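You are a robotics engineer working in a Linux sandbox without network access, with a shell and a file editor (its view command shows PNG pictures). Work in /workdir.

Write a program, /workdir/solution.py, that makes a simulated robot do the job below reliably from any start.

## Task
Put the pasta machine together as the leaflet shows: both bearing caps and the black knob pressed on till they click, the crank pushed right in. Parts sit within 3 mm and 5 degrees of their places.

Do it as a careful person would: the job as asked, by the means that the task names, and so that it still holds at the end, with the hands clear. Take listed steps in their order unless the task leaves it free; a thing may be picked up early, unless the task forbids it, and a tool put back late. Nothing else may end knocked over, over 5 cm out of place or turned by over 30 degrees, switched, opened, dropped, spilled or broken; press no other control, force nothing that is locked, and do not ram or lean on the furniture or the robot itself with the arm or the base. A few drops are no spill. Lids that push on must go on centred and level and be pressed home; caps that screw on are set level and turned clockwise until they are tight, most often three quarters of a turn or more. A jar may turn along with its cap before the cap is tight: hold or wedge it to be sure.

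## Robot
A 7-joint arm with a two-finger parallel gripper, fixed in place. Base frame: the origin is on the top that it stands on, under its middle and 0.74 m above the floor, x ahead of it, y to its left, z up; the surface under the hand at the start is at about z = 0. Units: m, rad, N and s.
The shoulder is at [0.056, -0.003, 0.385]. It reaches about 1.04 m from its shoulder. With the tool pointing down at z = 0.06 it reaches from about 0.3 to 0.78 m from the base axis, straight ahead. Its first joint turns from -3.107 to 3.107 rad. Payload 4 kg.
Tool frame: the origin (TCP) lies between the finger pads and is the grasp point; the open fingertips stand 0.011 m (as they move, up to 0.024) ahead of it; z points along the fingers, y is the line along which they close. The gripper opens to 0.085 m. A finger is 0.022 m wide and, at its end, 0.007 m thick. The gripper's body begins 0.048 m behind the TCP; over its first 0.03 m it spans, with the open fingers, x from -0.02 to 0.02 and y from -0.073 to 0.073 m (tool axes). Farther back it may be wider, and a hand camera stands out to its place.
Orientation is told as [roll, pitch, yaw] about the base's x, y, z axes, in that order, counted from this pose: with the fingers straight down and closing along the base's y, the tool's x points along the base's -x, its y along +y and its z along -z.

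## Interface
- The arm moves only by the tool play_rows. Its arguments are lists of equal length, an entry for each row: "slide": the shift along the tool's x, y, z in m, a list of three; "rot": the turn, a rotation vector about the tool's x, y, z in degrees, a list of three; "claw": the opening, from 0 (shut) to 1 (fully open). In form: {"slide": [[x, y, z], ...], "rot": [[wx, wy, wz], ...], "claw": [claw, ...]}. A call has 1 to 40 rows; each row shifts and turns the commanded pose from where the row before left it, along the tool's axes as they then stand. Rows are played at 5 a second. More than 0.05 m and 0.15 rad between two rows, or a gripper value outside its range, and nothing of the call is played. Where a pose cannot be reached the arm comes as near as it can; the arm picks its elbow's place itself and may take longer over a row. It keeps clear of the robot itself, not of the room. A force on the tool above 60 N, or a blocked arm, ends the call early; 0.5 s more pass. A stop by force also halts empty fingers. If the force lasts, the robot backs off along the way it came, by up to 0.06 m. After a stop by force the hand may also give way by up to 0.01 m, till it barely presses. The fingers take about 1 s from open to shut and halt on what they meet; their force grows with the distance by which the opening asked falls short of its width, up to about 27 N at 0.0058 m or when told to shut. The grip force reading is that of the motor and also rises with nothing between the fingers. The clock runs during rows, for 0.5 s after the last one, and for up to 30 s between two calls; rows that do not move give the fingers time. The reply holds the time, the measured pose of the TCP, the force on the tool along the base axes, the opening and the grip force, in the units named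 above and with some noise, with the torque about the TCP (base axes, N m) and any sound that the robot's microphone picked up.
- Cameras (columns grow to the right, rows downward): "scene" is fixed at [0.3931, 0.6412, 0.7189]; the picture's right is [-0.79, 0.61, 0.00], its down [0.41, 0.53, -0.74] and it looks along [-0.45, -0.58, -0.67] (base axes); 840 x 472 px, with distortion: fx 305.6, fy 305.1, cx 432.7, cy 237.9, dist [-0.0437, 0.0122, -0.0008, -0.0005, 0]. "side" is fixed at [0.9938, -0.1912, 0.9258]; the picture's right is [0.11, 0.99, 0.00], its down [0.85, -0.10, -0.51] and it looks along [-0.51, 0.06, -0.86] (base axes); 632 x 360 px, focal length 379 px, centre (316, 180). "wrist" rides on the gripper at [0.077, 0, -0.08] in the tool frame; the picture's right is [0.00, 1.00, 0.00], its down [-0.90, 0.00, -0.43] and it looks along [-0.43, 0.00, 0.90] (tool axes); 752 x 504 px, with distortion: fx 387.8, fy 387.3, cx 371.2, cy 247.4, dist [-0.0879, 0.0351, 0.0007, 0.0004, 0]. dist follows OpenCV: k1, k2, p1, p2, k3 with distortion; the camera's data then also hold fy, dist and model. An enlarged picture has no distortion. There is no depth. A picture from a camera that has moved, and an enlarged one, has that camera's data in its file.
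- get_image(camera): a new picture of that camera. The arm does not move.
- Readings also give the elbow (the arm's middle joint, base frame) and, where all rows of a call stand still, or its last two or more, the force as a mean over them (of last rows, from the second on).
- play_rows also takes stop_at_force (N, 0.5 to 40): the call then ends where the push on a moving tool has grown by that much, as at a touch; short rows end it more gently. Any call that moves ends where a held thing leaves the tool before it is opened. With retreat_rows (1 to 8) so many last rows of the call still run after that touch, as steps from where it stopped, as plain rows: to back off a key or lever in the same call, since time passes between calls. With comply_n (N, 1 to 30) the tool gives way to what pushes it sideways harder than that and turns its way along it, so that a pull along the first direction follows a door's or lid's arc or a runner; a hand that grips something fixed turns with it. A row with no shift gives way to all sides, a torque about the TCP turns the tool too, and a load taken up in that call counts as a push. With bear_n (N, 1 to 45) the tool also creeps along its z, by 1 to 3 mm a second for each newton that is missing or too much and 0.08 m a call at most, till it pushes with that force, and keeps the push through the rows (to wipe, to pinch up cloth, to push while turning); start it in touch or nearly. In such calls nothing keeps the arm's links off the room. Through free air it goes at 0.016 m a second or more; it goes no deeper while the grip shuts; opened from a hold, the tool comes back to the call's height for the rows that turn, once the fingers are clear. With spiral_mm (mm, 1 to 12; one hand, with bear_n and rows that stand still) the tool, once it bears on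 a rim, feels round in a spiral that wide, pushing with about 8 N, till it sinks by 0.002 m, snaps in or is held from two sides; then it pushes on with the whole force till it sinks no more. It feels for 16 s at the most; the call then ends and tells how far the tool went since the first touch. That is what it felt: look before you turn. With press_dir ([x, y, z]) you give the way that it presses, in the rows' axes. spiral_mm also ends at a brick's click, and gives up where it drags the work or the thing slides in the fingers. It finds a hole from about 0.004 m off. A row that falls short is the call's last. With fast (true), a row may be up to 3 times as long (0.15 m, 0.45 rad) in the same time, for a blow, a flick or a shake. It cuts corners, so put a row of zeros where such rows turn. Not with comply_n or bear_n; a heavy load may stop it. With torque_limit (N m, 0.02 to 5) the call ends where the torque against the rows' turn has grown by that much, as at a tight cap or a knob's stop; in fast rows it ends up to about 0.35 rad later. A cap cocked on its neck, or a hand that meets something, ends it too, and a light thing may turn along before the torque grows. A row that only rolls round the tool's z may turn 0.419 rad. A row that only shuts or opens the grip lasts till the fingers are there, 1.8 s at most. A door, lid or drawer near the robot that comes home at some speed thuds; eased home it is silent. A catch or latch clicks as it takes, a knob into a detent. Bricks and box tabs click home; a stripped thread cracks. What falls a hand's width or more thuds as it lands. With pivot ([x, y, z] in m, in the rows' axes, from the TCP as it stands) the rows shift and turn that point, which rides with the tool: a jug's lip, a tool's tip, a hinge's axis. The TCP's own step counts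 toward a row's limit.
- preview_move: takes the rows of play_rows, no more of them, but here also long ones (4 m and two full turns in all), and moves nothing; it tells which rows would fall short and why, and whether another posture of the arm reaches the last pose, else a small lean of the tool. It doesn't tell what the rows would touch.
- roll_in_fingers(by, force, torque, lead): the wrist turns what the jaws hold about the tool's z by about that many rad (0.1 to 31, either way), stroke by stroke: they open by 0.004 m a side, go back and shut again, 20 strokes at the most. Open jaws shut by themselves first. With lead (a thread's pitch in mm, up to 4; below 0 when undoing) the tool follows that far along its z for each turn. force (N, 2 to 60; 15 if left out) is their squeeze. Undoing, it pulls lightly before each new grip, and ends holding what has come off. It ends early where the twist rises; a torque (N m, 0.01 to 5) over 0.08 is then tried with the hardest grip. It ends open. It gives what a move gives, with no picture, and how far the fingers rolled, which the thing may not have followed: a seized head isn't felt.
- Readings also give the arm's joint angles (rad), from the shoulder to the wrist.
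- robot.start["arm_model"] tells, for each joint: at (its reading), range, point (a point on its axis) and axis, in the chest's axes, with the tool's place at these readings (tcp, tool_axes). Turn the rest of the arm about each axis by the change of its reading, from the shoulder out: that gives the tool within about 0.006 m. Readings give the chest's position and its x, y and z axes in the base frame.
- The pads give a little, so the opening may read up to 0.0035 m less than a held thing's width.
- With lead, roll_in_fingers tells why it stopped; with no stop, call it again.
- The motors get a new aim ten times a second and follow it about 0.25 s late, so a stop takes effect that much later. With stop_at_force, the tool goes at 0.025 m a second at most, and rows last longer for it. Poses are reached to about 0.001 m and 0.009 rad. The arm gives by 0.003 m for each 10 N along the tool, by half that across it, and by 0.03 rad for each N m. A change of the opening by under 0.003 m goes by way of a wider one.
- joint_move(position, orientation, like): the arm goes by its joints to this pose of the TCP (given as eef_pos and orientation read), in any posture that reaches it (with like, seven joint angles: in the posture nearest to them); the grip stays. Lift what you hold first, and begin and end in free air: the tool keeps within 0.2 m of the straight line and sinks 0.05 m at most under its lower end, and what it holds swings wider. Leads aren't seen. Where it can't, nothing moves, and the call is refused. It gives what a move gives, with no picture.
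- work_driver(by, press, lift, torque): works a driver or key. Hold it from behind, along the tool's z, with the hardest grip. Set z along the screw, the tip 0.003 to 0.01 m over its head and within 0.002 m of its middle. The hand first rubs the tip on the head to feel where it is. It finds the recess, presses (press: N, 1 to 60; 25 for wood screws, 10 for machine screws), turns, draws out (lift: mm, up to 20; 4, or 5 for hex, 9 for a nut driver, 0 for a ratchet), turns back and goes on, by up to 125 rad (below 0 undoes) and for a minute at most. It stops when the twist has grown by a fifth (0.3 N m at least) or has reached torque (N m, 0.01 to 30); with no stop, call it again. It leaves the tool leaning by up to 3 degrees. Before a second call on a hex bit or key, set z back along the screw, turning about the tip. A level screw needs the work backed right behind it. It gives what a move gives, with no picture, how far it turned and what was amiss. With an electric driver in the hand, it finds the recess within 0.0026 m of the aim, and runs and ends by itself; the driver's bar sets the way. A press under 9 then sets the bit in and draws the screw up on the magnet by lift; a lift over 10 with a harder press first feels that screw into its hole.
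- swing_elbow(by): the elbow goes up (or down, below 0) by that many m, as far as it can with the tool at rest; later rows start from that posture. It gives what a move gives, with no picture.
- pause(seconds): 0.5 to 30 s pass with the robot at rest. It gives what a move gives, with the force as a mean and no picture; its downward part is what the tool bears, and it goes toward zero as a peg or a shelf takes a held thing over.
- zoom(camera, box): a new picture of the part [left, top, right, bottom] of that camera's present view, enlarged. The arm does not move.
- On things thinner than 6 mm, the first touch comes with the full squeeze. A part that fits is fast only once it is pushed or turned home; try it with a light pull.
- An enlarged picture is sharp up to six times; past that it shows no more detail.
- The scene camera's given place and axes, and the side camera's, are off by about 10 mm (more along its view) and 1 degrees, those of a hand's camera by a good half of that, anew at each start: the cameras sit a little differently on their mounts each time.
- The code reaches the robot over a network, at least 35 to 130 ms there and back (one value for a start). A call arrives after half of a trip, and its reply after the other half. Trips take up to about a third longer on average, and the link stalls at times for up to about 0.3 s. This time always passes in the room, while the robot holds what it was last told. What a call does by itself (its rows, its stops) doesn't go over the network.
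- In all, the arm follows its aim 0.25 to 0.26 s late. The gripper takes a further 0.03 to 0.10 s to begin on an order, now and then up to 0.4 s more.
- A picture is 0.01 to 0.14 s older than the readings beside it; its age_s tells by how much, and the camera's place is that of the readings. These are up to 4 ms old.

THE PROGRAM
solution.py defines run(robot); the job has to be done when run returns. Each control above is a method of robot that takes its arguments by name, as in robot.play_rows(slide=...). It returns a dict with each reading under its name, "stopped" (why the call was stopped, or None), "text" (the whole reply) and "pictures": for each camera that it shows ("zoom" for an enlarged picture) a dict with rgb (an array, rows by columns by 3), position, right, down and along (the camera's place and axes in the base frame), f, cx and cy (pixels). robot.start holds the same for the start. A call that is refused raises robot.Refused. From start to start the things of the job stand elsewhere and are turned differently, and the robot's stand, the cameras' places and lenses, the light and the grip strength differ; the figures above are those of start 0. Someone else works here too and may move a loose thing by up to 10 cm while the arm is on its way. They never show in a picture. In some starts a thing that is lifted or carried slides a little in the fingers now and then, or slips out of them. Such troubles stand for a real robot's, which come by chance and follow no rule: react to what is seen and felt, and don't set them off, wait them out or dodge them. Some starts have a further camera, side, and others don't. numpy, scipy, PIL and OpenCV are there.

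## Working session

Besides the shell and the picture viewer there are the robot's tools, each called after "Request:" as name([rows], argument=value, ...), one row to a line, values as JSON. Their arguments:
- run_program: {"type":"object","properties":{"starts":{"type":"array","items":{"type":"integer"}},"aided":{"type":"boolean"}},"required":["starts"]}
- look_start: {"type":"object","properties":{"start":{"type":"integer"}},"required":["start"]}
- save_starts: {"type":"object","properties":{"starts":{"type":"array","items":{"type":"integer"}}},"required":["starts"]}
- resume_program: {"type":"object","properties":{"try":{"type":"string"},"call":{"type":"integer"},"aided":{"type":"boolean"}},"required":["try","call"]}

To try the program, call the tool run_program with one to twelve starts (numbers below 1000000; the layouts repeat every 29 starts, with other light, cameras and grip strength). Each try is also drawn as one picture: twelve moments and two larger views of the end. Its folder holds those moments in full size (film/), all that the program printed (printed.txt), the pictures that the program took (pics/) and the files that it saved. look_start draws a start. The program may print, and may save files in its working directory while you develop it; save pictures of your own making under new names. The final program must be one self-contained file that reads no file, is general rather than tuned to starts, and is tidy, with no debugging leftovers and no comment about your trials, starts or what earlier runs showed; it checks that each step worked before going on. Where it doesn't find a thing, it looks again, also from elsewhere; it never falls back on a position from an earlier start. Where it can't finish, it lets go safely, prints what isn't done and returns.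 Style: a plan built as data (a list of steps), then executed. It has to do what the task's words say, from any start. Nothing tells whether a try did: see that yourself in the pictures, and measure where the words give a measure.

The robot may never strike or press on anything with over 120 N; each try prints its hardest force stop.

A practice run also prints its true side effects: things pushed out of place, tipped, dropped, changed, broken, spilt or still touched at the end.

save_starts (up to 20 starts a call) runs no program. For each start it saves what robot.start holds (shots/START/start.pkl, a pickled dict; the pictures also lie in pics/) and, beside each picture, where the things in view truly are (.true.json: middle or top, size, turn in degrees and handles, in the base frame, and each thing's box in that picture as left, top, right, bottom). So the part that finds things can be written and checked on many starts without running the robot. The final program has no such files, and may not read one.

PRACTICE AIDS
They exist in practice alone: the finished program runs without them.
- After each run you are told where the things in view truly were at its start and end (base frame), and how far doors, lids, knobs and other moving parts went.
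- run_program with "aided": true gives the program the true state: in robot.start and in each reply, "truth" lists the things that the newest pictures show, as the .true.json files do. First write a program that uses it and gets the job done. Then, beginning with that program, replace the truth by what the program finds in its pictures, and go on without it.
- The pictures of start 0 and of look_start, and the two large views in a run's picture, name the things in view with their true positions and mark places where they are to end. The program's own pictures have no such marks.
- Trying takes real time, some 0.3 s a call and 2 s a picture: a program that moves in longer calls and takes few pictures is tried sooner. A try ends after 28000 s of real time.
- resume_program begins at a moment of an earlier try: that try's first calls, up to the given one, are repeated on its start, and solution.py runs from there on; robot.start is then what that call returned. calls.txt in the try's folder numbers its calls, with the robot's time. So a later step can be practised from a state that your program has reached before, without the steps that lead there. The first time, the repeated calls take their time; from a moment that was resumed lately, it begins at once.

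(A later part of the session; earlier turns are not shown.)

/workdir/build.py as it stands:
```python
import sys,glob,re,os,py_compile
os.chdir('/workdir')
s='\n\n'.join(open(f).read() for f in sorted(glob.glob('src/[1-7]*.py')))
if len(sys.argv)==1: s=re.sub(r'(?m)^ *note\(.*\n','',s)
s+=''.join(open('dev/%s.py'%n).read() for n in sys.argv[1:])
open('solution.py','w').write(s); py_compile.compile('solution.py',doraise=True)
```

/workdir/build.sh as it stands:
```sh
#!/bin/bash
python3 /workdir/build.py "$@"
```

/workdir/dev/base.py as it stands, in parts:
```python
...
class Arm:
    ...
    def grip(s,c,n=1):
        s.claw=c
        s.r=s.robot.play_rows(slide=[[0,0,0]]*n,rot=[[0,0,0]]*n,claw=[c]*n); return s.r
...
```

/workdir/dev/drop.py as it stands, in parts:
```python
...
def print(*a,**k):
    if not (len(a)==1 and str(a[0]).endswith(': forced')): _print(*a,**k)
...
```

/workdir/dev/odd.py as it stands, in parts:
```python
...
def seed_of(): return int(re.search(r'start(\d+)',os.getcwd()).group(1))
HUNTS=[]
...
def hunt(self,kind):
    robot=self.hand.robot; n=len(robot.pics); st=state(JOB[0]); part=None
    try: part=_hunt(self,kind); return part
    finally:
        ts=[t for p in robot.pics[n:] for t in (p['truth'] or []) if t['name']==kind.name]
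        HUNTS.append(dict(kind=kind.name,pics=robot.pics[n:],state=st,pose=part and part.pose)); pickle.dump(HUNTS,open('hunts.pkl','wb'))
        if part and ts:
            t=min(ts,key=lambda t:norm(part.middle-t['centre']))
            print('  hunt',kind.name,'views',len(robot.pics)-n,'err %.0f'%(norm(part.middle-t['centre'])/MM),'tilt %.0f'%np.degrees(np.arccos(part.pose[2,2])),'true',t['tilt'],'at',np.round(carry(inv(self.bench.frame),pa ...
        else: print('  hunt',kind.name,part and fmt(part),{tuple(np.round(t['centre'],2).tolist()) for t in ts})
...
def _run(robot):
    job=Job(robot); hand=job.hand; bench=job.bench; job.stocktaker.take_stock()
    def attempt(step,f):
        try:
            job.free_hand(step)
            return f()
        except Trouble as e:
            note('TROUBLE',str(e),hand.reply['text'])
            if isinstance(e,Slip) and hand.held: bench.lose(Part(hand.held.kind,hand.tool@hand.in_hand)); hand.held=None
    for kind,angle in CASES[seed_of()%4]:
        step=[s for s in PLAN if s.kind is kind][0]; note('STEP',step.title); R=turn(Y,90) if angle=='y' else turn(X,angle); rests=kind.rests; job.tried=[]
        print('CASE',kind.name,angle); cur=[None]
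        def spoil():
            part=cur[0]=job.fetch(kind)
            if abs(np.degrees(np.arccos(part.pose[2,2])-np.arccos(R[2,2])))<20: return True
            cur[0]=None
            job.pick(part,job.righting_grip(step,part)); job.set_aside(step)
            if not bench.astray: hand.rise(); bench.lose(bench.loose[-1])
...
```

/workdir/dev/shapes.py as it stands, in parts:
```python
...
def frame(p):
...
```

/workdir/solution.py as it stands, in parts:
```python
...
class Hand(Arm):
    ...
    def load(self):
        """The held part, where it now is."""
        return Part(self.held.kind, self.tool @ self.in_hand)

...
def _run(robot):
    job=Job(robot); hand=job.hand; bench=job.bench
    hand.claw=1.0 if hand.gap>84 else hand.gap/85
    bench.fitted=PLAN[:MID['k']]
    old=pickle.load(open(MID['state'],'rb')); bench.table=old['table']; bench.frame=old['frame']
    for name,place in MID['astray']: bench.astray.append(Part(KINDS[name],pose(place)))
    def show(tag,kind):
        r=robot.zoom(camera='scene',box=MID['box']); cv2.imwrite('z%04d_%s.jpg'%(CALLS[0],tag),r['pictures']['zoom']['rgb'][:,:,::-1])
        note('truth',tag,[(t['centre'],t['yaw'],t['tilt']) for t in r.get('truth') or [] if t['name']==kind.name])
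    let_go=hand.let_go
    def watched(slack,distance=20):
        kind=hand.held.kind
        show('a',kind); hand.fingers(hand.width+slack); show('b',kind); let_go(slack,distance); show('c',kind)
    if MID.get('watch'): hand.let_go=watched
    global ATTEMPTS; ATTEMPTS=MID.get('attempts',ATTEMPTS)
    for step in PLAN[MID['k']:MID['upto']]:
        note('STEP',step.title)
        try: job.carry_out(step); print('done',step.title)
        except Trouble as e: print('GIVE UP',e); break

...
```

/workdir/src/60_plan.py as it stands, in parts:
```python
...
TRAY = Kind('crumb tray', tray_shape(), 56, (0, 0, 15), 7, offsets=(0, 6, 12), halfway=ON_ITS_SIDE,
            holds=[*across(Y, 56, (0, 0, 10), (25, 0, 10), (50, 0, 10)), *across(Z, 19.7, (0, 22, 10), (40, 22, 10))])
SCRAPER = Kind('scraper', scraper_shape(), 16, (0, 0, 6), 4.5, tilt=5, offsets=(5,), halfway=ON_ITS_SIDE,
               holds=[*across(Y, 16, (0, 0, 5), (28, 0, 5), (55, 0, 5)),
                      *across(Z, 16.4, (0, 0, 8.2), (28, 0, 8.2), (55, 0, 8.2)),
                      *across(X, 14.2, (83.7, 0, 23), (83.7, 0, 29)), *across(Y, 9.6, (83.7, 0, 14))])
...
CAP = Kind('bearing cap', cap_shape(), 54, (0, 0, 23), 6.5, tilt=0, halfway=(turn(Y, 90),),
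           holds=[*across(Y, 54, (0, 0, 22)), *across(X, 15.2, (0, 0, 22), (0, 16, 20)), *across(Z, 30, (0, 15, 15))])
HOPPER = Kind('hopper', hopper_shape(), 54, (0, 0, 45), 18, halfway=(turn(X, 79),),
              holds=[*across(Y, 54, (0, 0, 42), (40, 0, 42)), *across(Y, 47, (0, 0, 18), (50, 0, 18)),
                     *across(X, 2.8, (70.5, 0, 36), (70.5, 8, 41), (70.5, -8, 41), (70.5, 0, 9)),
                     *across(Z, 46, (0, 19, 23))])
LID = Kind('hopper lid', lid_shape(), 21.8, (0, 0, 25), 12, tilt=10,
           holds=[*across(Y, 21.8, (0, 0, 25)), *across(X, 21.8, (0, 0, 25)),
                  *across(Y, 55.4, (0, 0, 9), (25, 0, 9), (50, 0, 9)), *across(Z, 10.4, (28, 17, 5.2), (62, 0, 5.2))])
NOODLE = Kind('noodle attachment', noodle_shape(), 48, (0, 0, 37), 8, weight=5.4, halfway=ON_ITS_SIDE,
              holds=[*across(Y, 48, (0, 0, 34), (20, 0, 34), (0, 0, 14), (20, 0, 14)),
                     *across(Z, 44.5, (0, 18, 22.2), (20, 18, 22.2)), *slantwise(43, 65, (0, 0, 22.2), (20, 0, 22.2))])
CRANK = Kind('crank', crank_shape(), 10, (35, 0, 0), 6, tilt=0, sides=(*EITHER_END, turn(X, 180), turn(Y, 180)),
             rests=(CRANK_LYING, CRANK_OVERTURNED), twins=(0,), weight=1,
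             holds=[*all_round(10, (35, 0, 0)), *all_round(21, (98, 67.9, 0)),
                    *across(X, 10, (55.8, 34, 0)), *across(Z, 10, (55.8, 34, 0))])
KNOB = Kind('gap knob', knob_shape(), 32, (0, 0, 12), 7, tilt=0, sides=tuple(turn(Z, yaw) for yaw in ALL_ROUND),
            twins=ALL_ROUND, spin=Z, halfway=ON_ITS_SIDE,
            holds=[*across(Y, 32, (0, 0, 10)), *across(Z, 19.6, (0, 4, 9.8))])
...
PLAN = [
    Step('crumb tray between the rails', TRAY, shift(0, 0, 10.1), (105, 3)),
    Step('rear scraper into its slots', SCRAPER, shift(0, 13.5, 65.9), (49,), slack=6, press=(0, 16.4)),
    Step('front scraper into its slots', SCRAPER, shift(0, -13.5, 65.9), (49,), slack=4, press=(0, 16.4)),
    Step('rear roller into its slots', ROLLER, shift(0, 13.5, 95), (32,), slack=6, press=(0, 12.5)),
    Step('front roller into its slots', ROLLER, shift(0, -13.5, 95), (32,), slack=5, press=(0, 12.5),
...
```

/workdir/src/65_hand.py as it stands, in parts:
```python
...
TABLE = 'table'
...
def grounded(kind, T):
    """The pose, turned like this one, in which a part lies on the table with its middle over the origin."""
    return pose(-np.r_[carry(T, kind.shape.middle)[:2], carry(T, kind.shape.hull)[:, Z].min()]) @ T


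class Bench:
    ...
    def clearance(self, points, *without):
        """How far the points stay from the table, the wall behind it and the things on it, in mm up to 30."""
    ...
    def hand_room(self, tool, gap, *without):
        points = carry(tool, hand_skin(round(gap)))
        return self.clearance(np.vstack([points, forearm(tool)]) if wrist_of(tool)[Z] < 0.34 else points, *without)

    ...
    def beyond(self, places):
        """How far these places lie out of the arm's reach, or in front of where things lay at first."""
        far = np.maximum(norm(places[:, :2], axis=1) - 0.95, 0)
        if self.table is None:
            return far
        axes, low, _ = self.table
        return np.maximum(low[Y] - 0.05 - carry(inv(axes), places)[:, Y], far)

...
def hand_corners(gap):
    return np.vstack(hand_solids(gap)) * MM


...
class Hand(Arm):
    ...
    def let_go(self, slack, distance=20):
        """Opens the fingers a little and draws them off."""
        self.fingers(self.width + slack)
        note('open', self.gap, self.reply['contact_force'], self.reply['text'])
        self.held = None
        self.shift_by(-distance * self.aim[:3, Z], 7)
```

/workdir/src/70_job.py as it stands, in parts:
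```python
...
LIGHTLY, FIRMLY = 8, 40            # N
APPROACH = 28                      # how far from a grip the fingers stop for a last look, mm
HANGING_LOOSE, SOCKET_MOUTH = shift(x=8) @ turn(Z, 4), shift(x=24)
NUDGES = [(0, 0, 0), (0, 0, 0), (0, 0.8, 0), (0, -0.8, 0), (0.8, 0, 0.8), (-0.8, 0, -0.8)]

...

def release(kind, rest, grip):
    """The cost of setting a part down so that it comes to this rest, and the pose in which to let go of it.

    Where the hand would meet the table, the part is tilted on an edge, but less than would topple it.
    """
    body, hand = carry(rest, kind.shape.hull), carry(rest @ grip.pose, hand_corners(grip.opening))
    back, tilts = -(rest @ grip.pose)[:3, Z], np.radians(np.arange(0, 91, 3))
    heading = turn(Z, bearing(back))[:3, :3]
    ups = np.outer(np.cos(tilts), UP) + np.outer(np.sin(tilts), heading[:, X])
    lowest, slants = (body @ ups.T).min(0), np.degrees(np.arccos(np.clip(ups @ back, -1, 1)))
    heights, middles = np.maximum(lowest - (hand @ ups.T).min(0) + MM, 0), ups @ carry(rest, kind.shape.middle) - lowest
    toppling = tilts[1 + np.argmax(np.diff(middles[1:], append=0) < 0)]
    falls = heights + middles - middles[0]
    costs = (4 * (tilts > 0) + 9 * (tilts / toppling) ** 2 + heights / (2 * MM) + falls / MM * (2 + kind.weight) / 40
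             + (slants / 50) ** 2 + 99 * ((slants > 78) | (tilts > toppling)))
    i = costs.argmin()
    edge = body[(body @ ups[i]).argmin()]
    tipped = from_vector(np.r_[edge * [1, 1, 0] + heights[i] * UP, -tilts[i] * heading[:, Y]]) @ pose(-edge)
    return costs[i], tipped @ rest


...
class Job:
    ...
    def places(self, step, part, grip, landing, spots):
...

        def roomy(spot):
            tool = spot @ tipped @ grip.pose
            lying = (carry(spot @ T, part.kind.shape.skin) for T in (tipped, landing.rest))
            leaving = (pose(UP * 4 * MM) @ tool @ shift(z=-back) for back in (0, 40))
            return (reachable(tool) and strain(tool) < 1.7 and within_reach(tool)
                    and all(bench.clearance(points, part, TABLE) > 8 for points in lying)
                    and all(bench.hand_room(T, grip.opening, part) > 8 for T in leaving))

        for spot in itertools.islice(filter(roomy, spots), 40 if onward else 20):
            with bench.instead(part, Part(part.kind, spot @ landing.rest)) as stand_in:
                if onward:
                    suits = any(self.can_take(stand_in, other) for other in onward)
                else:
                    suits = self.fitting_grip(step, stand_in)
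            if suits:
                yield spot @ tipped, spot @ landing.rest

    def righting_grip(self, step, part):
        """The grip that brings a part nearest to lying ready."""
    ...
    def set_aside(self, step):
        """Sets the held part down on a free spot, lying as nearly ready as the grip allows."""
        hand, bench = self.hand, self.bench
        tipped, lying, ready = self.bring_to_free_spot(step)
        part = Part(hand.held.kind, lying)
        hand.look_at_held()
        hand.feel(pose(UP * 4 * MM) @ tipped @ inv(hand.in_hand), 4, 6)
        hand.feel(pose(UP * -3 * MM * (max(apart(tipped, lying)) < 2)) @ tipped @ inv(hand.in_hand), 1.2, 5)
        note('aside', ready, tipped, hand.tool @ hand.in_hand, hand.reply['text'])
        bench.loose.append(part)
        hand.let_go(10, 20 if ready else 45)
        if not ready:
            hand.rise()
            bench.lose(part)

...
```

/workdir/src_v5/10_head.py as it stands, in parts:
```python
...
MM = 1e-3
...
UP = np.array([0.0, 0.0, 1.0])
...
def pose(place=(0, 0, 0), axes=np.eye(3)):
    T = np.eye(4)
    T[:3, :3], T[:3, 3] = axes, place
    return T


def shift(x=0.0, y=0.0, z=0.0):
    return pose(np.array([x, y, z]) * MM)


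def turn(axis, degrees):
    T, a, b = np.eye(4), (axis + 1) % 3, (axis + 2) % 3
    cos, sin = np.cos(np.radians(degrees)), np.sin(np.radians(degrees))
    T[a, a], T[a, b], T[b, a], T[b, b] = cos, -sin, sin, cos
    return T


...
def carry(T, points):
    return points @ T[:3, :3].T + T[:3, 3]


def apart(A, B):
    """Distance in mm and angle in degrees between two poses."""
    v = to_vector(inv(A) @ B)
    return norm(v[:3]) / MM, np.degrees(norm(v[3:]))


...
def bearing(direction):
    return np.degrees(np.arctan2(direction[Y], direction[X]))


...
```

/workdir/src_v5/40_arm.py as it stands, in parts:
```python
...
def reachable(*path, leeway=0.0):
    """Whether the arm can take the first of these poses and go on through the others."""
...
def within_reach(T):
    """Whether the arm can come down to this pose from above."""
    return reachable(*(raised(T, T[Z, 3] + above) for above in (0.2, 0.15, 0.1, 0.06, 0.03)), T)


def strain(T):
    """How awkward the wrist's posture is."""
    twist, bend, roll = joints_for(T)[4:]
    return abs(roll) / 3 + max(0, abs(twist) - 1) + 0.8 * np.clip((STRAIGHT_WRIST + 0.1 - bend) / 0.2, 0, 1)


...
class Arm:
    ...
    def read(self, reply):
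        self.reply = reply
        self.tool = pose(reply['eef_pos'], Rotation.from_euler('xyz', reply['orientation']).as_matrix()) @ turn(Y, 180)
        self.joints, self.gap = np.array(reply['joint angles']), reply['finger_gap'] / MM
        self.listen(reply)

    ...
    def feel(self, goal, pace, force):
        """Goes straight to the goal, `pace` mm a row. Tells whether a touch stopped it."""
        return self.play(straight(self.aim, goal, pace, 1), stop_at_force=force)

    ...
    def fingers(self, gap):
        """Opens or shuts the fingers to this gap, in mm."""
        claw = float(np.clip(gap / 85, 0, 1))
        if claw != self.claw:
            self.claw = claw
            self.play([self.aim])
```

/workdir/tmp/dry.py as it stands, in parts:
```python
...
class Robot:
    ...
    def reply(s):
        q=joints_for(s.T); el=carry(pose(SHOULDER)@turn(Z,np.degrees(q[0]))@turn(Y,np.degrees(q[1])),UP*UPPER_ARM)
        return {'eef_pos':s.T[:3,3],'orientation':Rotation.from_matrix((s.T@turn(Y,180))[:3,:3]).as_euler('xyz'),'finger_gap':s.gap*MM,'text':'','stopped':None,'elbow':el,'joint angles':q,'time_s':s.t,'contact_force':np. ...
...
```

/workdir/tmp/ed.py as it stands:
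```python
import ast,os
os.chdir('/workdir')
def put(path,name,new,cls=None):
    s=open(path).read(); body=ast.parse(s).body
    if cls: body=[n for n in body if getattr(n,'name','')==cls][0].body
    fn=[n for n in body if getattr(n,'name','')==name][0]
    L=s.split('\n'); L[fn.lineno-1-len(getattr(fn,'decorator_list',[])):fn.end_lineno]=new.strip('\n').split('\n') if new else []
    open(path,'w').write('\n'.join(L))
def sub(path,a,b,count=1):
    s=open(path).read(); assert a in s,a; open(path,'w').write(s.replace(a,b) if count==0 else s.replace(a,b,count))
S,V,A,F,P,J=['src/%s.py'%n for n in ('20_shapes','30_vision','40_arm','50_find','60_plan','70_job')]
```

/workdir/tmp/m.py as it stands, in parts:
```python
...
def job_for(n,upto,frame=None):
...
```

```bash
cd /workdir; rm -rf src_v6; cp -r src src_v6; cat > tmp/e.py <<'EOF'
from ed import *
sub(J, '''def release(kind, rest, grip):
    """The cost of setting a part down so that it comes to this rest, and the pose in which to let go of it.

    Where the hand would meet the table, the part is tilted on an edge, but less than would topple it.
    """
    body, hand = carry(rest, kind.shape.hull), carry(rest @ grip.pose, hand_corners(grip.opening))
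    back, tilts = -(rest @ grip.pose)[:3, Z], np.radians(np.arange(0, 91, 3))
    heading = turn(Z, bearing(back))[:3, :3]
''', '''def release(kind, rest, grip):
    """The cost of setting a part down so that it comes to this rest, and the pose in which to let go of it.

    Where the hand would meet the table, the part is tilted on a whole edge: from a corner it would tumble.
    """
    back = -(rest @ grip.pose)[:3, Z]
    sides = [back] if kind.spin == Z else sorted([*rest.T[:3], *-rest.T[:3]], key=lambda side: -side[:2] @ back[:2])
    return min((tilted_release(kind, rest, grip, side) for side in sides[:2]), key=lambda option: option[0])


def tilted_release(kind, rest, grip, side):
    """The cost and the pose of a release with this side of the part raised, but less than would topple it."""
    body, hand = carry(rest, kind.shape.hull), carry(rest @ grip.pose, hand_corners(grip.opening))
    back, tilts = -(rest @ grip.pose)[:3, Z], np.radians(np.arange(0, 91, 3))
    heading = turn(Z, bearing(side))[:3, :3]
''')
sub(J, '''        def roomy(spot):
            tool = spot @ tipped @ grip.pose
            lying = (carry(spot @ T, part.kind.shape.skin) for T in (tipped, landing.rest))
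            leaving = (pose(UP * 4 * MM) @ tool @ shift(z=-back) for back in (0, 40))
            return (reachable(tool) and strain(tool) < 1.7 and within_reach(tool)
                    and all(bench.clearance(points, part, TABLE) > 8 for points in lying)
                    and all(bench.hand_room(T, grip.opening, part) > 8 for T in leaving))

        for spot in itertools.islice(filter(roomy, spots), 40 if onward else 20):
''', '''        def roomy(spot):
            tool = spot @ tipped @ grip.pose
            lying = (carry(spot @ T, part.kind.shape.skin) for T in (tipped, landing.rest))
            leaving = (pose(UP * 4 * MM) @ tool @ shift(z=-back) for back in (0, 40))
            return (reachable(tool) and strain(tool) < 1.7 and within_reach(tool)
                    and all(bench.clearance(points, part, TABLE) > 8 for points in lying)
                    and all(bench.hand_room(T, grip.opening, part) > 8 for T in leaving))

        def safe_to_topple(spot):
            ahead = (tipped @ grip.pose)[:3, Z] * [1, 1, 0]
            points = carry(spot @ pose(ahead * TOPPLING * MM) @ landing.rest, part.kind.shape.skin)
            return bench.clearance(points, part, TABLE) > 15 and not bench.beyond(points).any()

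        safest_first = (itertools.islice(filter(roomy, chosen(safe_to_topple, spots)), 40 if onward else 20)
                        for chosen in (filter, itertools.filterfalse))
        for spot in itertools.chain.from_iterable(safest_first):
''')
sub(J, '''APPROACH = 28                      # how far from a grip the fingers stop for a last look, mm
''', '''APPROACH = 28                      # how far from a grip the fingers stop for a last look, mm
TOPPLING = 70                      # how far a part gets if it topples away from the hand, mm
''')
sub(J, '''        bench.loose.append(part)
        hand.let_go(10, 20 if ready else 45)
''', '''        bench.loose.append(part)
        hand.let_go(*((10, 20) if ready else (10, 45)))
''') if False else None
EOF
PYTHONPATH=tmp:$PYTHONPATH python3 tmp/e.py; cat tmp/m.py; sed -n 40,70p dev/odd.py; grep -n "def ahead" -A4 src/*.py
```

```text
from off import *
import json
def truth(n):
    out={}
    for f in glob.glob('/workdir/shots/%d/pics/*.true.json'%n):
        d=json.load(open(f)); L=d if isinstance(d,list) else d['things']
        for t in L: out[t['name'],tuple(t['centre'])]=t
    return list(out.values())
def job_for(n,upto,frame=None):
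    r=Fake(); r.start=pickle.load(open('/workdir/shots/%d/start.pkl'%n,'rb')); job=Job(r); b=job.bench; seen=[]
    for t in truth(n):
        if t['name']=='pasta machine frame': b.frame=from_truth(t)
        elif t['name']=='leaflet': b.leaflet=from_truth(t)
        elif t['name'] in KINDS: seen.append(Part(KINDS[t['name']],from_truth(t)))
    if b.frame is None: b.frame=pose([.435,-.18,0])@turn(Z,135)
    b.update(seen)
    for s in PLAN[:upto]:
        ps=[p for p in b.loose if p.kind is s.kind]
        if ps: b.loose.remove(ps[0])
        b.fitted.append(s)
    return job
if __name__=='__main__':
  job=job_for(0,10); b=job.bench; F=b.frame; print(fmt(F),b.leaflet is not None and fmt(b.leaflet))
  part=[p for p in b.loose if p.kind is CRANK][0]
  for dx,dy,a in [(0,0,0),(0,10,0),(0,10,1),(0,20,0),(10,0,0),(20,0,0),(-20,0,0),(0,-20,0),(0,0,5),(0,0,-5),(0,40,0),(40,0,0)]:
    b.frame=F@shift(dx,dy)@turn(Z,a)
    c=job.fitting_grip(PLAN[10],part)
    print(dx,dy,a,c and (fmt(c[0].pose),fmt(c[1]),job.room_for(part,c[0])),flush=True)
        print(' righting',CALLS[0])
        def right():
            part=cur[0] or job.fetch(kind); cur[0]=None
            if part.pose[2,2]>0.99: return True
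            job.pick(part,job.righting_grip(step,part)); job.set_aside(step)
            if not bench.astray: hand.rise(); bench.lose(bench.loose[-1])
        for i in range(4):
            if attempt(step,right): print(' RIGHTED after',i); break
        else: print(' FAILED')
        bench.astray=[]
    robot.pics.clear()
src/50_find.py:14:def ahead(heading, distance):
src/50_find.py-15-    """The place on the table at this heading and distance from under the shoulder."""
src/50_find.py-16-    return SHOULDER * [1, 1, 0] + distance * turn(Z, heading)[:3, X]
src/50_find.py-17-
src/50_find.py-18-
```

```bash
cd /workdir; cat > tmp/e.py <<'EOF'
from ed import *
sub(J, '''            ahead = (tipped @ grip.pose)[:3, Z] * [1, 1, 0]
            points = carry(spot @ pose(ahead * TOPPLING * MM) @ landing.rest, part.kind.shape.skin)
''', '''            away = (tipped @ grip.pose)[:3, Z] * [1, 1, 0]
            points = carry(spot @ pose(away * TOPPLING * MM) @ landing.rest, part.kind.shape.skin)
''')
sub(J, '''        hand.feel(pose(UP * -3 * MM * (max(apart(tipped, lying)) < 2)) @ tipped @ inv(hand.in_hand), 1.2, 5)
''', '''        hand.feel(pose(UP * (-3 if ready else -1.5) * MM) @ tipped @ inv(hand.in_hand), 1.2, 5)
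''')
sub(J, '''        bench.loose.append(part)
        hand.let_go(10, 20 if ready else 45)
''', '''        bench.loose.append(part)
        hand.fingers(hand.width + 4)       # the part settles between the fingers before they open further
        hand.let_go(10, 20 if ready else 45)
''')
EOF
PYTHONPATH=tmp:$PYTHONPATH python3 tmp/e.py; cat tmp/off.py | head -20
cat > tmp/cmp.py <<'EOF'
from m import *
import time
IDX={TRAY:0,SCRAPER:1,CAP:5,HOPPER:7,LID:8,NOODLE:9,CRANK:10,KNOB:11}
G=Job.righting_grip.__globals__
last=[None]
def nt(*w):
    if w[0]=='righting': last[0]=w
G['note']=nt
for kind,R in [(NOODLE,turn(X,90)),(NOODLE,turn(X,-90)),(NOODLE,turn(X,180)),(TRAY,turn(X,180)),(TRAY,turn(X,90)),(SCRAPER,turn(X,90)),(HOPPER,turn(X,79)),(HOPPER,turn(X,180)),(LID,turn(X,140)),(CAP,turn(Y,90)),(CAP,turn(X,180)),(KNOB,turn(X,90))]:
  for yaw in (10,70):
    job=job_for(0,IDX[kind]); b=job.bench; step=PLAN[IDX[kind]]
    part=[p for p in b.loose if p.kind is kind][0]
    part.pose=b.frame@shift(-20,170)@turn(Z,yaw)@grounded(kind,R)
    t=time.time()
    try:
        job.righting_grip(step,part); w=last[0]
        print(kind.name[:8],np.round(R[2,:3],1),yaw,'cost %.1f'%w[3],'grip',np.round(w[5][:3,2],2),w[6],'goal',np.round(w[8][2,:3],2),'%.1f'%w[9],'tipped',np.round(w[10][2,:3],2),'%.0fs'%(time.time()-t),flush=True)
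    except Trouble as e: print(kind.name,yaw,e)
EOF
./build.sh dbg; (timeout 500 python3 tmp/cmp.py > tmp/new.txt 2>&1 &) ; sleep 8; mv src src_new; cp -r src_v6 src; ./build.sh dbg; (timeout 500 python3 tmp/cmp.py > tmp/old.txt 2>&1 &); sleep 8; rm -rf src; mv src_new src; ./build.sh dbg; wait; sleep 200; echo NEW; cat tmp/new.txt; echo OLD; cat tmp/old.txt
```

```text
import sys,glob,pickle,os; sys.path.insert(0,'/workdir'); sys.path.insert(0,'/workdir/tmp'); os.chdir('/workdir/tmp')
exec(compile(''.join(open(f).read() for f in sorted(glob.glob('/workdir/src/[1-7]*.py')))+open('/workdir/dev/dbg.py').read(),'/workdir/solution.py','exec'))
def folder(run): return '/workdir/runs/%s_start%s'%(run.split('_')[0],run.split('_')[1].replace('start',''))
def load(run):
    d=folder(run); return pickle.load(open(d+'/pics.pkl','rb'))
def pic(e,mount=None):
    d=dict(e['data']); d['rgb']=cv2.imdecode(d['rgb'],1)
    return Picture(d,e['tool'],e['gap'],e['mount'] if mount is None else mount)
def draw(p,things,others=(),text=''):
    im=(255*(p.rgb[:,:,::-1]/255.)**0.7).astype(np.uint8).copy()
    for shape,T in things:
        with contextlib.suppress(Trouble):
            pts,_,_=outline_in(p,shape,T,others,0.002)
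            for q in p.project(pts): cv2.circle(im,tuple((q*16).astype(int)),11,(0,255,0),-1,cv2.LINE_AA,4)
    cv2.putText(im,text,(5,20),0,0.6,(0,255,255),2); return im
def sheet(ims,name='a',cols=2,size=(752,504)):
    ims=[cv2.resize(i,size,interpolation=cv2.INTER_AREA) for i in ims]
    while len(ims)%cols: ims.append(ims[0]*0)
    cv2.imwrite('/workdir/tmp/%s.png'%name,np.vstack([np.hstack(ims[i:i+cols]) for i in range(0,len(ims),cols)]))
class Fake: pass
NEW
noodle attachment 10 there is no way to hold it
noodle attachment 70 there is no way to hold it
noodle attachment 10 there is no way to hold it
noodle a [ 0. -1.  0.] 70 cost 19.5 grip [0.34 0.94 0.  ] 44.5 goal [0. 0. 1.] 0.0 tipped [ 0.   -0.41  0.91] 16s
noodle attachment 10 there is no way to hold it
noodle a [ 0.  0. -1.] 70 cost 40.8 grip [ 0.34 -0.    0.94] 48 goal [ 0.  0. -1.] 26.2 tipped [ 0.  0. -1.] 36s
crumb tray 10 there is no way to hold it
crumb tr [ 0.  0. -1.] 70 cost 25.3 grip [ 0.17 -0.    0.98] 56 goal [ 0.  0. -1.] 21.4 tipped [ 0.  0. -1.] 17s
crumb tray 10 there is no way to hold it
crumb tr [0. 1. 0.] 70 cost 17.8 grip [ 0.34 -0.94 -0.  ] 19.7 goal [0. 0. 1.] 0.0 tipped [-0.63 -0.    0.78] 18s
scraper 10 there is no way to hold it
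scraper [0. 1. 0.] 70 cost 12.1 grip [ 0.17 -0.98 -0.  ] 16.4 goal [0. 1. 0.] 8.0 tipped [0. 1. 0.] 16s
OLD
noodle attachment 10 there is no way to hold it
noodle attachment 70 there is no way to hold it
noodle attachment 10 there is no way to hold it
noodle a [ 0. -1.  0.] 70 cost 18.5 grip [0.34 0.94 0.  ] 44.5 goal [0. 0. 1.] 0.0 tipped [-0.11 -0.29  0.95] 16s
noodle attachment 10 there is no way to hold it
noodle a [ 0.  0. -1.] 70 cost 39.7 grip [ 0.34 -0.    0.94] 48 goal [0. 1. 0.] 15.7 tipped [-0.12  0.93 -0.34] 36s
crumb tray 10 there is no way to hold it
crumb tr [ 0.  0. -1.] 70 cost 25.3 grip [ 0.17 -0.    0.98] 56 goal [0. 1. 0.] 11.1 tipped [-0.08  0.89 -0.45] 18s
crumb tray 10 there is no way to hold it
crumb tr [0. 1. 0.] 70 cost 14.5 grip [ 0.34 -0.94 -0.  ] 19.7 goal [0. 0. 1.] 0.0 tipped [-0.14  0.38  0.91] 18s
scraper 10 there is no way to hold it
scraper [0. 1. 0.] 70 cost 12.1 grip [ 0.17 -0.98 -0.  ] 16.4 goal [0. 0. 1.] 0.0 tipped [-0.08  0.45  0.89] 15s
```

```bash
cd /workdir; pkill -f tmp/cmp.py; nproc; python3 - <<'EOF'
s=open('tmp/cmp.py').read()
s=s.replace("part.pose=b.frame@shift(-20,170)","b.loose=[p for p in b.loose if p is part or norm(p.middle-carry(b.frame,np.array([-.05,-.17,0])))>0.19]; part.pose=b.frame@shift(-50,-190)")
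s=s.replace("for kind,R in [","for kind,R in [").replace("(KNOB,turn(X,90))]:","(KNOB,turn(X,90))][int(sys.argv[1])::2]:")
open('tmp/cmp.py','w').write(s)
EOF
export OMP_NUM_THREADS=1 OPENBLAS_NUM_THREADS=1
for i in 0 1; do timeout 400 python3 tmp/cmp.py $i > tmp/new$i.txt 2>&1 & done; sleep 4; mv src src_new; cp -r src_v6 src; for i in 0 1; do timeout 400 python3 tmp/cmp.py $i > tmp/old$i.txt 2>&1 & done; sleep 6; rm -rf src; mv src_new src; wait; echo NEW; cat tmp/new[01].txt | sort; echo OLD; cat tmp/old[01].txt | sort
```

```text
2
NEW
bearing  [ 0.  0. -1.] 10 cost 12.4 grip [-0.87  0.    0.5 ] 54 goal [1. 0. 0.] 7.5 tipped [1. 0. 0.] 11s
bearing  [ 0.  0. -1.] 70 cost 12.8 grip [-0.77  0.    0.64] 54 goal [1. 0. 0.] 7.5 tipped [1. 0. 0.] 9s
bearing  [-1.  0.  0.] 10 cost 6.2 grip [ 0.87  0.   -0.5 ] 54 goal [0. 0. 1.] 0.0 tipped [0. 0. 1.] 10s
bearing  [-1.  0.  0.] 70 cost 7.3 grip [ 0.94  0.   -0.34] 54 goal [0. 0. 1.] 0.0 tipped [0. 0. 1.] 10s
crumb tr [ 0.  0. -1.] 10 cost 19.9 grip [ 0.5  -0.    0.87] 56 goal [0. 0. 1.] 0.0 tipped [-0.95 -0.    0.31] 9s
crumb tr [ 0.  0. -1.] 70 cost 19.9 grip [ 0.5  -0.    0.87] 56 goal [0. 0. 1.] 0.0 tipped [-0.95 -0.    0.31] 9s
crumb tr [0. 1. 0.] 10 cost 8.3 grip [ 0. -1.  0.] 19.7 goal [0. 0. 1.] 0.0 tipped [0.   0.45 0.89] 10s
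crumb tr [0. 1. 0.] 70 cost 8.3 grip [ 0. -1.  0.] 19.7 goal [0. 0. 1.] 0.0 tipped [0.   0.45 0.89] 10s
gap knob [0. 1. 0.] 10 cost 4.2 grip [-0.   -0.77 -0.64] 32 goal [0. 0. 1.] 0.0 tipped [0. 0. 1.] 16s
gap knob [0. 1. 0.] 70 cost 4.5 grip [-0.   -0.77 -0.64] 32 goal [0. 0. 1.] 0.0 tipped [0. 0. 1.] 8s
hopper [ 0.  0. -1.] 10 cost 15.9 grip [-0.94  0.    0.34] 47 goal [0. 0. 1.] 0.0 tipped [0.54 0.   0.84] 14s
hopper [ 0.  0. -1.] 70 cost 16.1 grip [-0.77  0.    0.64] 47 goal [0. 0. 1.] 0.0 tipped [0.81 0.   0.59] 15s
hopper [0.  1.  0.2] 10 cost 2.7 grip [-0.   -0.77 -0.64] 2.8 goal [0. 0. 1.] 0.0 tipped [0. 0. 1.] 11s
hopper [0.  1.  0.2] 70 cost 2.9 grip [-0.   -0.77 -0.64] 2.8 goal [0. 0. 1.] 0.0 tipped [0. 0. 1.] 11s
hopper l [ 0.   0.6 -0.8] 10 cost 10.5 grip [ 0. -1.  0.] 10.4 goal [0. 0. 1.] 0.0 tipped [0.   0.5  0.87] 9s
hopper l [ 0.   0.6 -0.8] 70 cost 10.8 grip [ 0.17 -0.98  0.  ] 10.4 goal [0. 0. 1.] 0.0 tipped [0.   0.5  0.87] 9s
noodle a [ 0.  0. -1.] 10 cost 24.1 grip [-0.94  0.    0.34] 48 goal [0. 0. 1.] 0.0 tipped [0.63 0.   0.78] 11s
noodle a [ 0.  0. -1.] 70 cost 27.5 grip [0.   0.68 0.73] 65 goal [ 0. -1.  0.] 16.7 tipped [ 0. -1.  0.] 11s
noodle a [ 0. -1.  0.] 10 cost 13.8 grip [0. 1. 0.] 44.5 goal [0. 0. 1.] 0.0 tipped [ 0.   -0.45  0.89] 7s
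noodle a [ 0. -1.  0.] 70 cost 13.9 grip [0. 1. 0.] 44.5 goal [0. 0. 1.] 0.0 tipped [ 0.   -0.45  0.89] 11s
noodle a [0. 1. 0.] 10 cost 13.8 grip [ 0. -1.  0.] 44.5 goal [0. 0. 1.] 0.0 tipped [0.   0.45 0.89] 7s
noodle a [0. 1. 0.] 70 cost 13.9 grip [ 0. -1.  0.] 44.5 goal [0. 0. 1.] 0.0 tipped [0.   0.45 0.89] 11s
scraper [0. 1. 0.] 10 cost 5.2 grip [-0.   -0.87 -0.5 ] 14.2 goal [0. 0. 1.] 0.0 tipped [0. 0. 1.] 9s
scraper [0. 1. 0.] 70 cost 5.4 grip [-0.   -0.87 -0.5 ] 14.2 goal [0. 0. 1.] 0.0 tipped [0. 0. 1.] 8s
OLD
bearing  [ 0.  0. -1.] 10 cost 12.4 grip [-0.87  0.    0.5 ] 54 goal [1. 0. 0.] 7.5 tipped [1. 0. 0.] 10s
bearing  [ 0.  0. -1.] 70 cost 12.8 grip [-0.77  0.    0.64] 54 goal [1. 0. 0.] 7.5 tipped [1. 0. 0.] 11s
bearing  [-1.  0.  0.] 10 cost 6.2 grip [ 0.87  0.   -0.5 ] 54 goal [0. 0. 1.] 0.0 tipped [0. 0. 1.] 9s
bearing  [-1.  0.  0.] 70 cost 7.3 grip [ 0.94  0.   -0.34] 54 goal [0. 0. 1.] 0.0 tipped [0. 0. 1.] 9s
crumb tr [ 0.  0. -1.] 10 cost 19.9 grip [ 0.5  -0.    0.87] 56 goal [0. 0. 1.] 0.0 tipped [-0.95  0.    0.31] 8s
crumb tr [ 0.  0. -1.] 70 cost 19.9 grip [ 0.5  -0.    0.87] 56 goal [0. 0. 1.] 0.0 tipped [-0.95  0.    0.31] 8s
crumb tr [0. 1. 0.] 10 cost 8.3 grip [ 0. -1.  0.] 19.7 goal [0. 0. 1.] 0.0 tipped [0.   0.45 0.89] 8s
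crumb tr [0. 1. 0.] 70 cost 8.3 grip [ 0. -1.  0.] 19.7 goal [0. 0. 1.] 0.0 tipped [0.   0.45 0.89] 8s
gap knob [0. 1. 0.] 10 cost 4.2 grip [-0.   -0.77 -0.64] 32 goal [0. 0. 1.] 0.0 tipped [0. 0. 1.] 15s
gap knob [0. 1. 0.] 70 cost 4.5 grip [-0.   -0.77 -0.64] 32 goal [0. 0. 1.] 0.0 tipped [0. 0. 1.] 12s
hopper [ 0.  0. -1.] 10 cost 15.3 grip [0.34 0.   0.94] 47 goal [0.   0.98 0.19] 5.5 tipped [-0.17  0.94 -0.29] 9s
hopper [ 0.  0. -1.] 70 cost 15.3 grip [0.34 0.   0.94] 47 goal [0.   0.98 0.19] 5.5 tipped [-0.17  0.94 -0.29] 10s
hopper [0.  1.  0.2] 10 cost 2.7 grip [-0.   -0.77 -0.64] 2.8 goal [0. 0. 1.] 0.0 tipped [0. 0. 1.] 9s
hopper [0.  1.  0.2] 70 cost 2.9 grip [-0.   -0.77 -0.64] 2.8 goal [0. 0. 1.] 0.0 tipped [0. 0. 1.] 9s
hopper l [ 0.   0.6 -0.8] 10 cost 10.5 grip [ 0. -1.  0.] 10.4 goal [0. 0. 1.] 0.0 tipped [0.   0.5  0.87] 8s
hopper l [ 0.   0.6 -0.8] 70 cost 10.8 grip [ 0.17 -0.98  0.  ] 10.4 goal [0. 0. 1.] 0.0 tipped [-0.08  0.45  0.89] 8s
noodle a [ 0.  0. -1.] 10 cost 24.1 grip [-0.94  0.    0.34] 48 goal [0. 0. 1.] 0.0 tipped [0.63 0.   0.78] 10s
noodle a [ 0.  0. -1.] 70 cost 26.5 grip [0.   0.68 0.73] 65 goal [ 0. -1.  0.] 15.7 tipped [ 0. -1.  0.] 10s
noodle a [ 0. -1.  0.] 10 cost 12.8 grip [0.17 0.98 0.  ] 44.5 goal [0. 0. 1.] 0.0 tipped [-0.07 -0.4   0.91] 10s
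noodle a [ 0. -1.  0.] 70 cost 12.9 grip [0.17 0.98 0.  ] 44.5 goal [0. 0. 1.] 0.0 tipped [-0.07 -0.4   0.91] 9s
noodle a [0. 1. 0.] 10 cost 12.8 grip [ 0.17 -0.98  0.  ] 44.5 goal [0. 0. 1.] 0.0 tipped [-0.07  0.4   0.91] 10s
noodle a [0. 1. 0.] 70 cost 12.9 grip [ 0.17 -0.98  0.  ] 44.5 goal [0. 0. 1.] 0.0 tipped [-0.07  0.4   0.91] 9s
scraper [0. 1. 0.] 10 cost 5.2 grip [-0.   -0.87 -0.5 ] 14.2 goal [0. 0. 1.] 0.0 tipped [0. 0. 1.] 8s
scraper [0. 1. 0.] 70 cost 5.4 grip [-0.   -0.87 -0.5 ] 14.2 goal [0. 0. 1.] 0.0 tipped [0. 0. 1.] 7s
```

```bash
cd /workdir; python3 - <<'EOF'
s=open('dev/odd.py').read()
import re
s=re.sub(r'CASES=.*\n','CASES=[[(NOODLE,90),(NOODLE,-90),(NOODLE,90)],[(NOODLE,-90),(NOODLE,90),(NOODLE,-90)],[(HOPPER,180),(NOODLE,90),(TRAY,90)],[(NOODLE,180),(LID,130)],[(TRAY,180),(NOODLE,-90),(SCRAPER,90)],[(NOODLE,90),(NOODLE,90),(KNOB,90)]]\n',s,1)
s=s.replace('seed_of()%4','seed_of()%6')
s=s.replace("    def attempt(step,f):","""    let_go=hand.let_go
    def watched(slack,distance=20):
        kind=hand.held.kind; at=hand.load.middle
        def tilt():
            ts=[t for t in hand.reply.get('truth') or [] if t['name']==kind.name]
            return ts and min(ts,key=lambda t:norm(at-t['centre']))['tilt']
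        up=hand.load.pose[2,:3]; a=tilt(); hand.fingers(hand.width+slack); b=tilt(); let_go(slack,distance); print('  let go',np.round(up,2),a,b,tilt())
    hand.let_go=watched
    def attempt(step,f):""")
s=s.replace("HUNTS.append(dict(kind=kind.name,pics=robot.pics[n:],state=st,pose=part and part.pose)); pickle.dump(HUNTS,open('hunts.pkl','wb'))","pass")
open('dev/tip.py','w').write(s)
EOF
./build.sh dbg tip; cat > tmp/t.py <<'EOF'
import ast;ast.parse(open('/workdir/solution.py').read());print('ok')
EOF
python3 tmp/t.py; python3 -c "print([(n,n%6,n%29) for n in range(702,708)])"
```

```text
ok
[(702, 0, 6), (703, 1, 7), (704, 2, 8), (705, 3, 9), (706, 4, 10), (707, 5, 11)]
<stdin>:3: DeprecationWarning: 'count' is passed as positional argument
```

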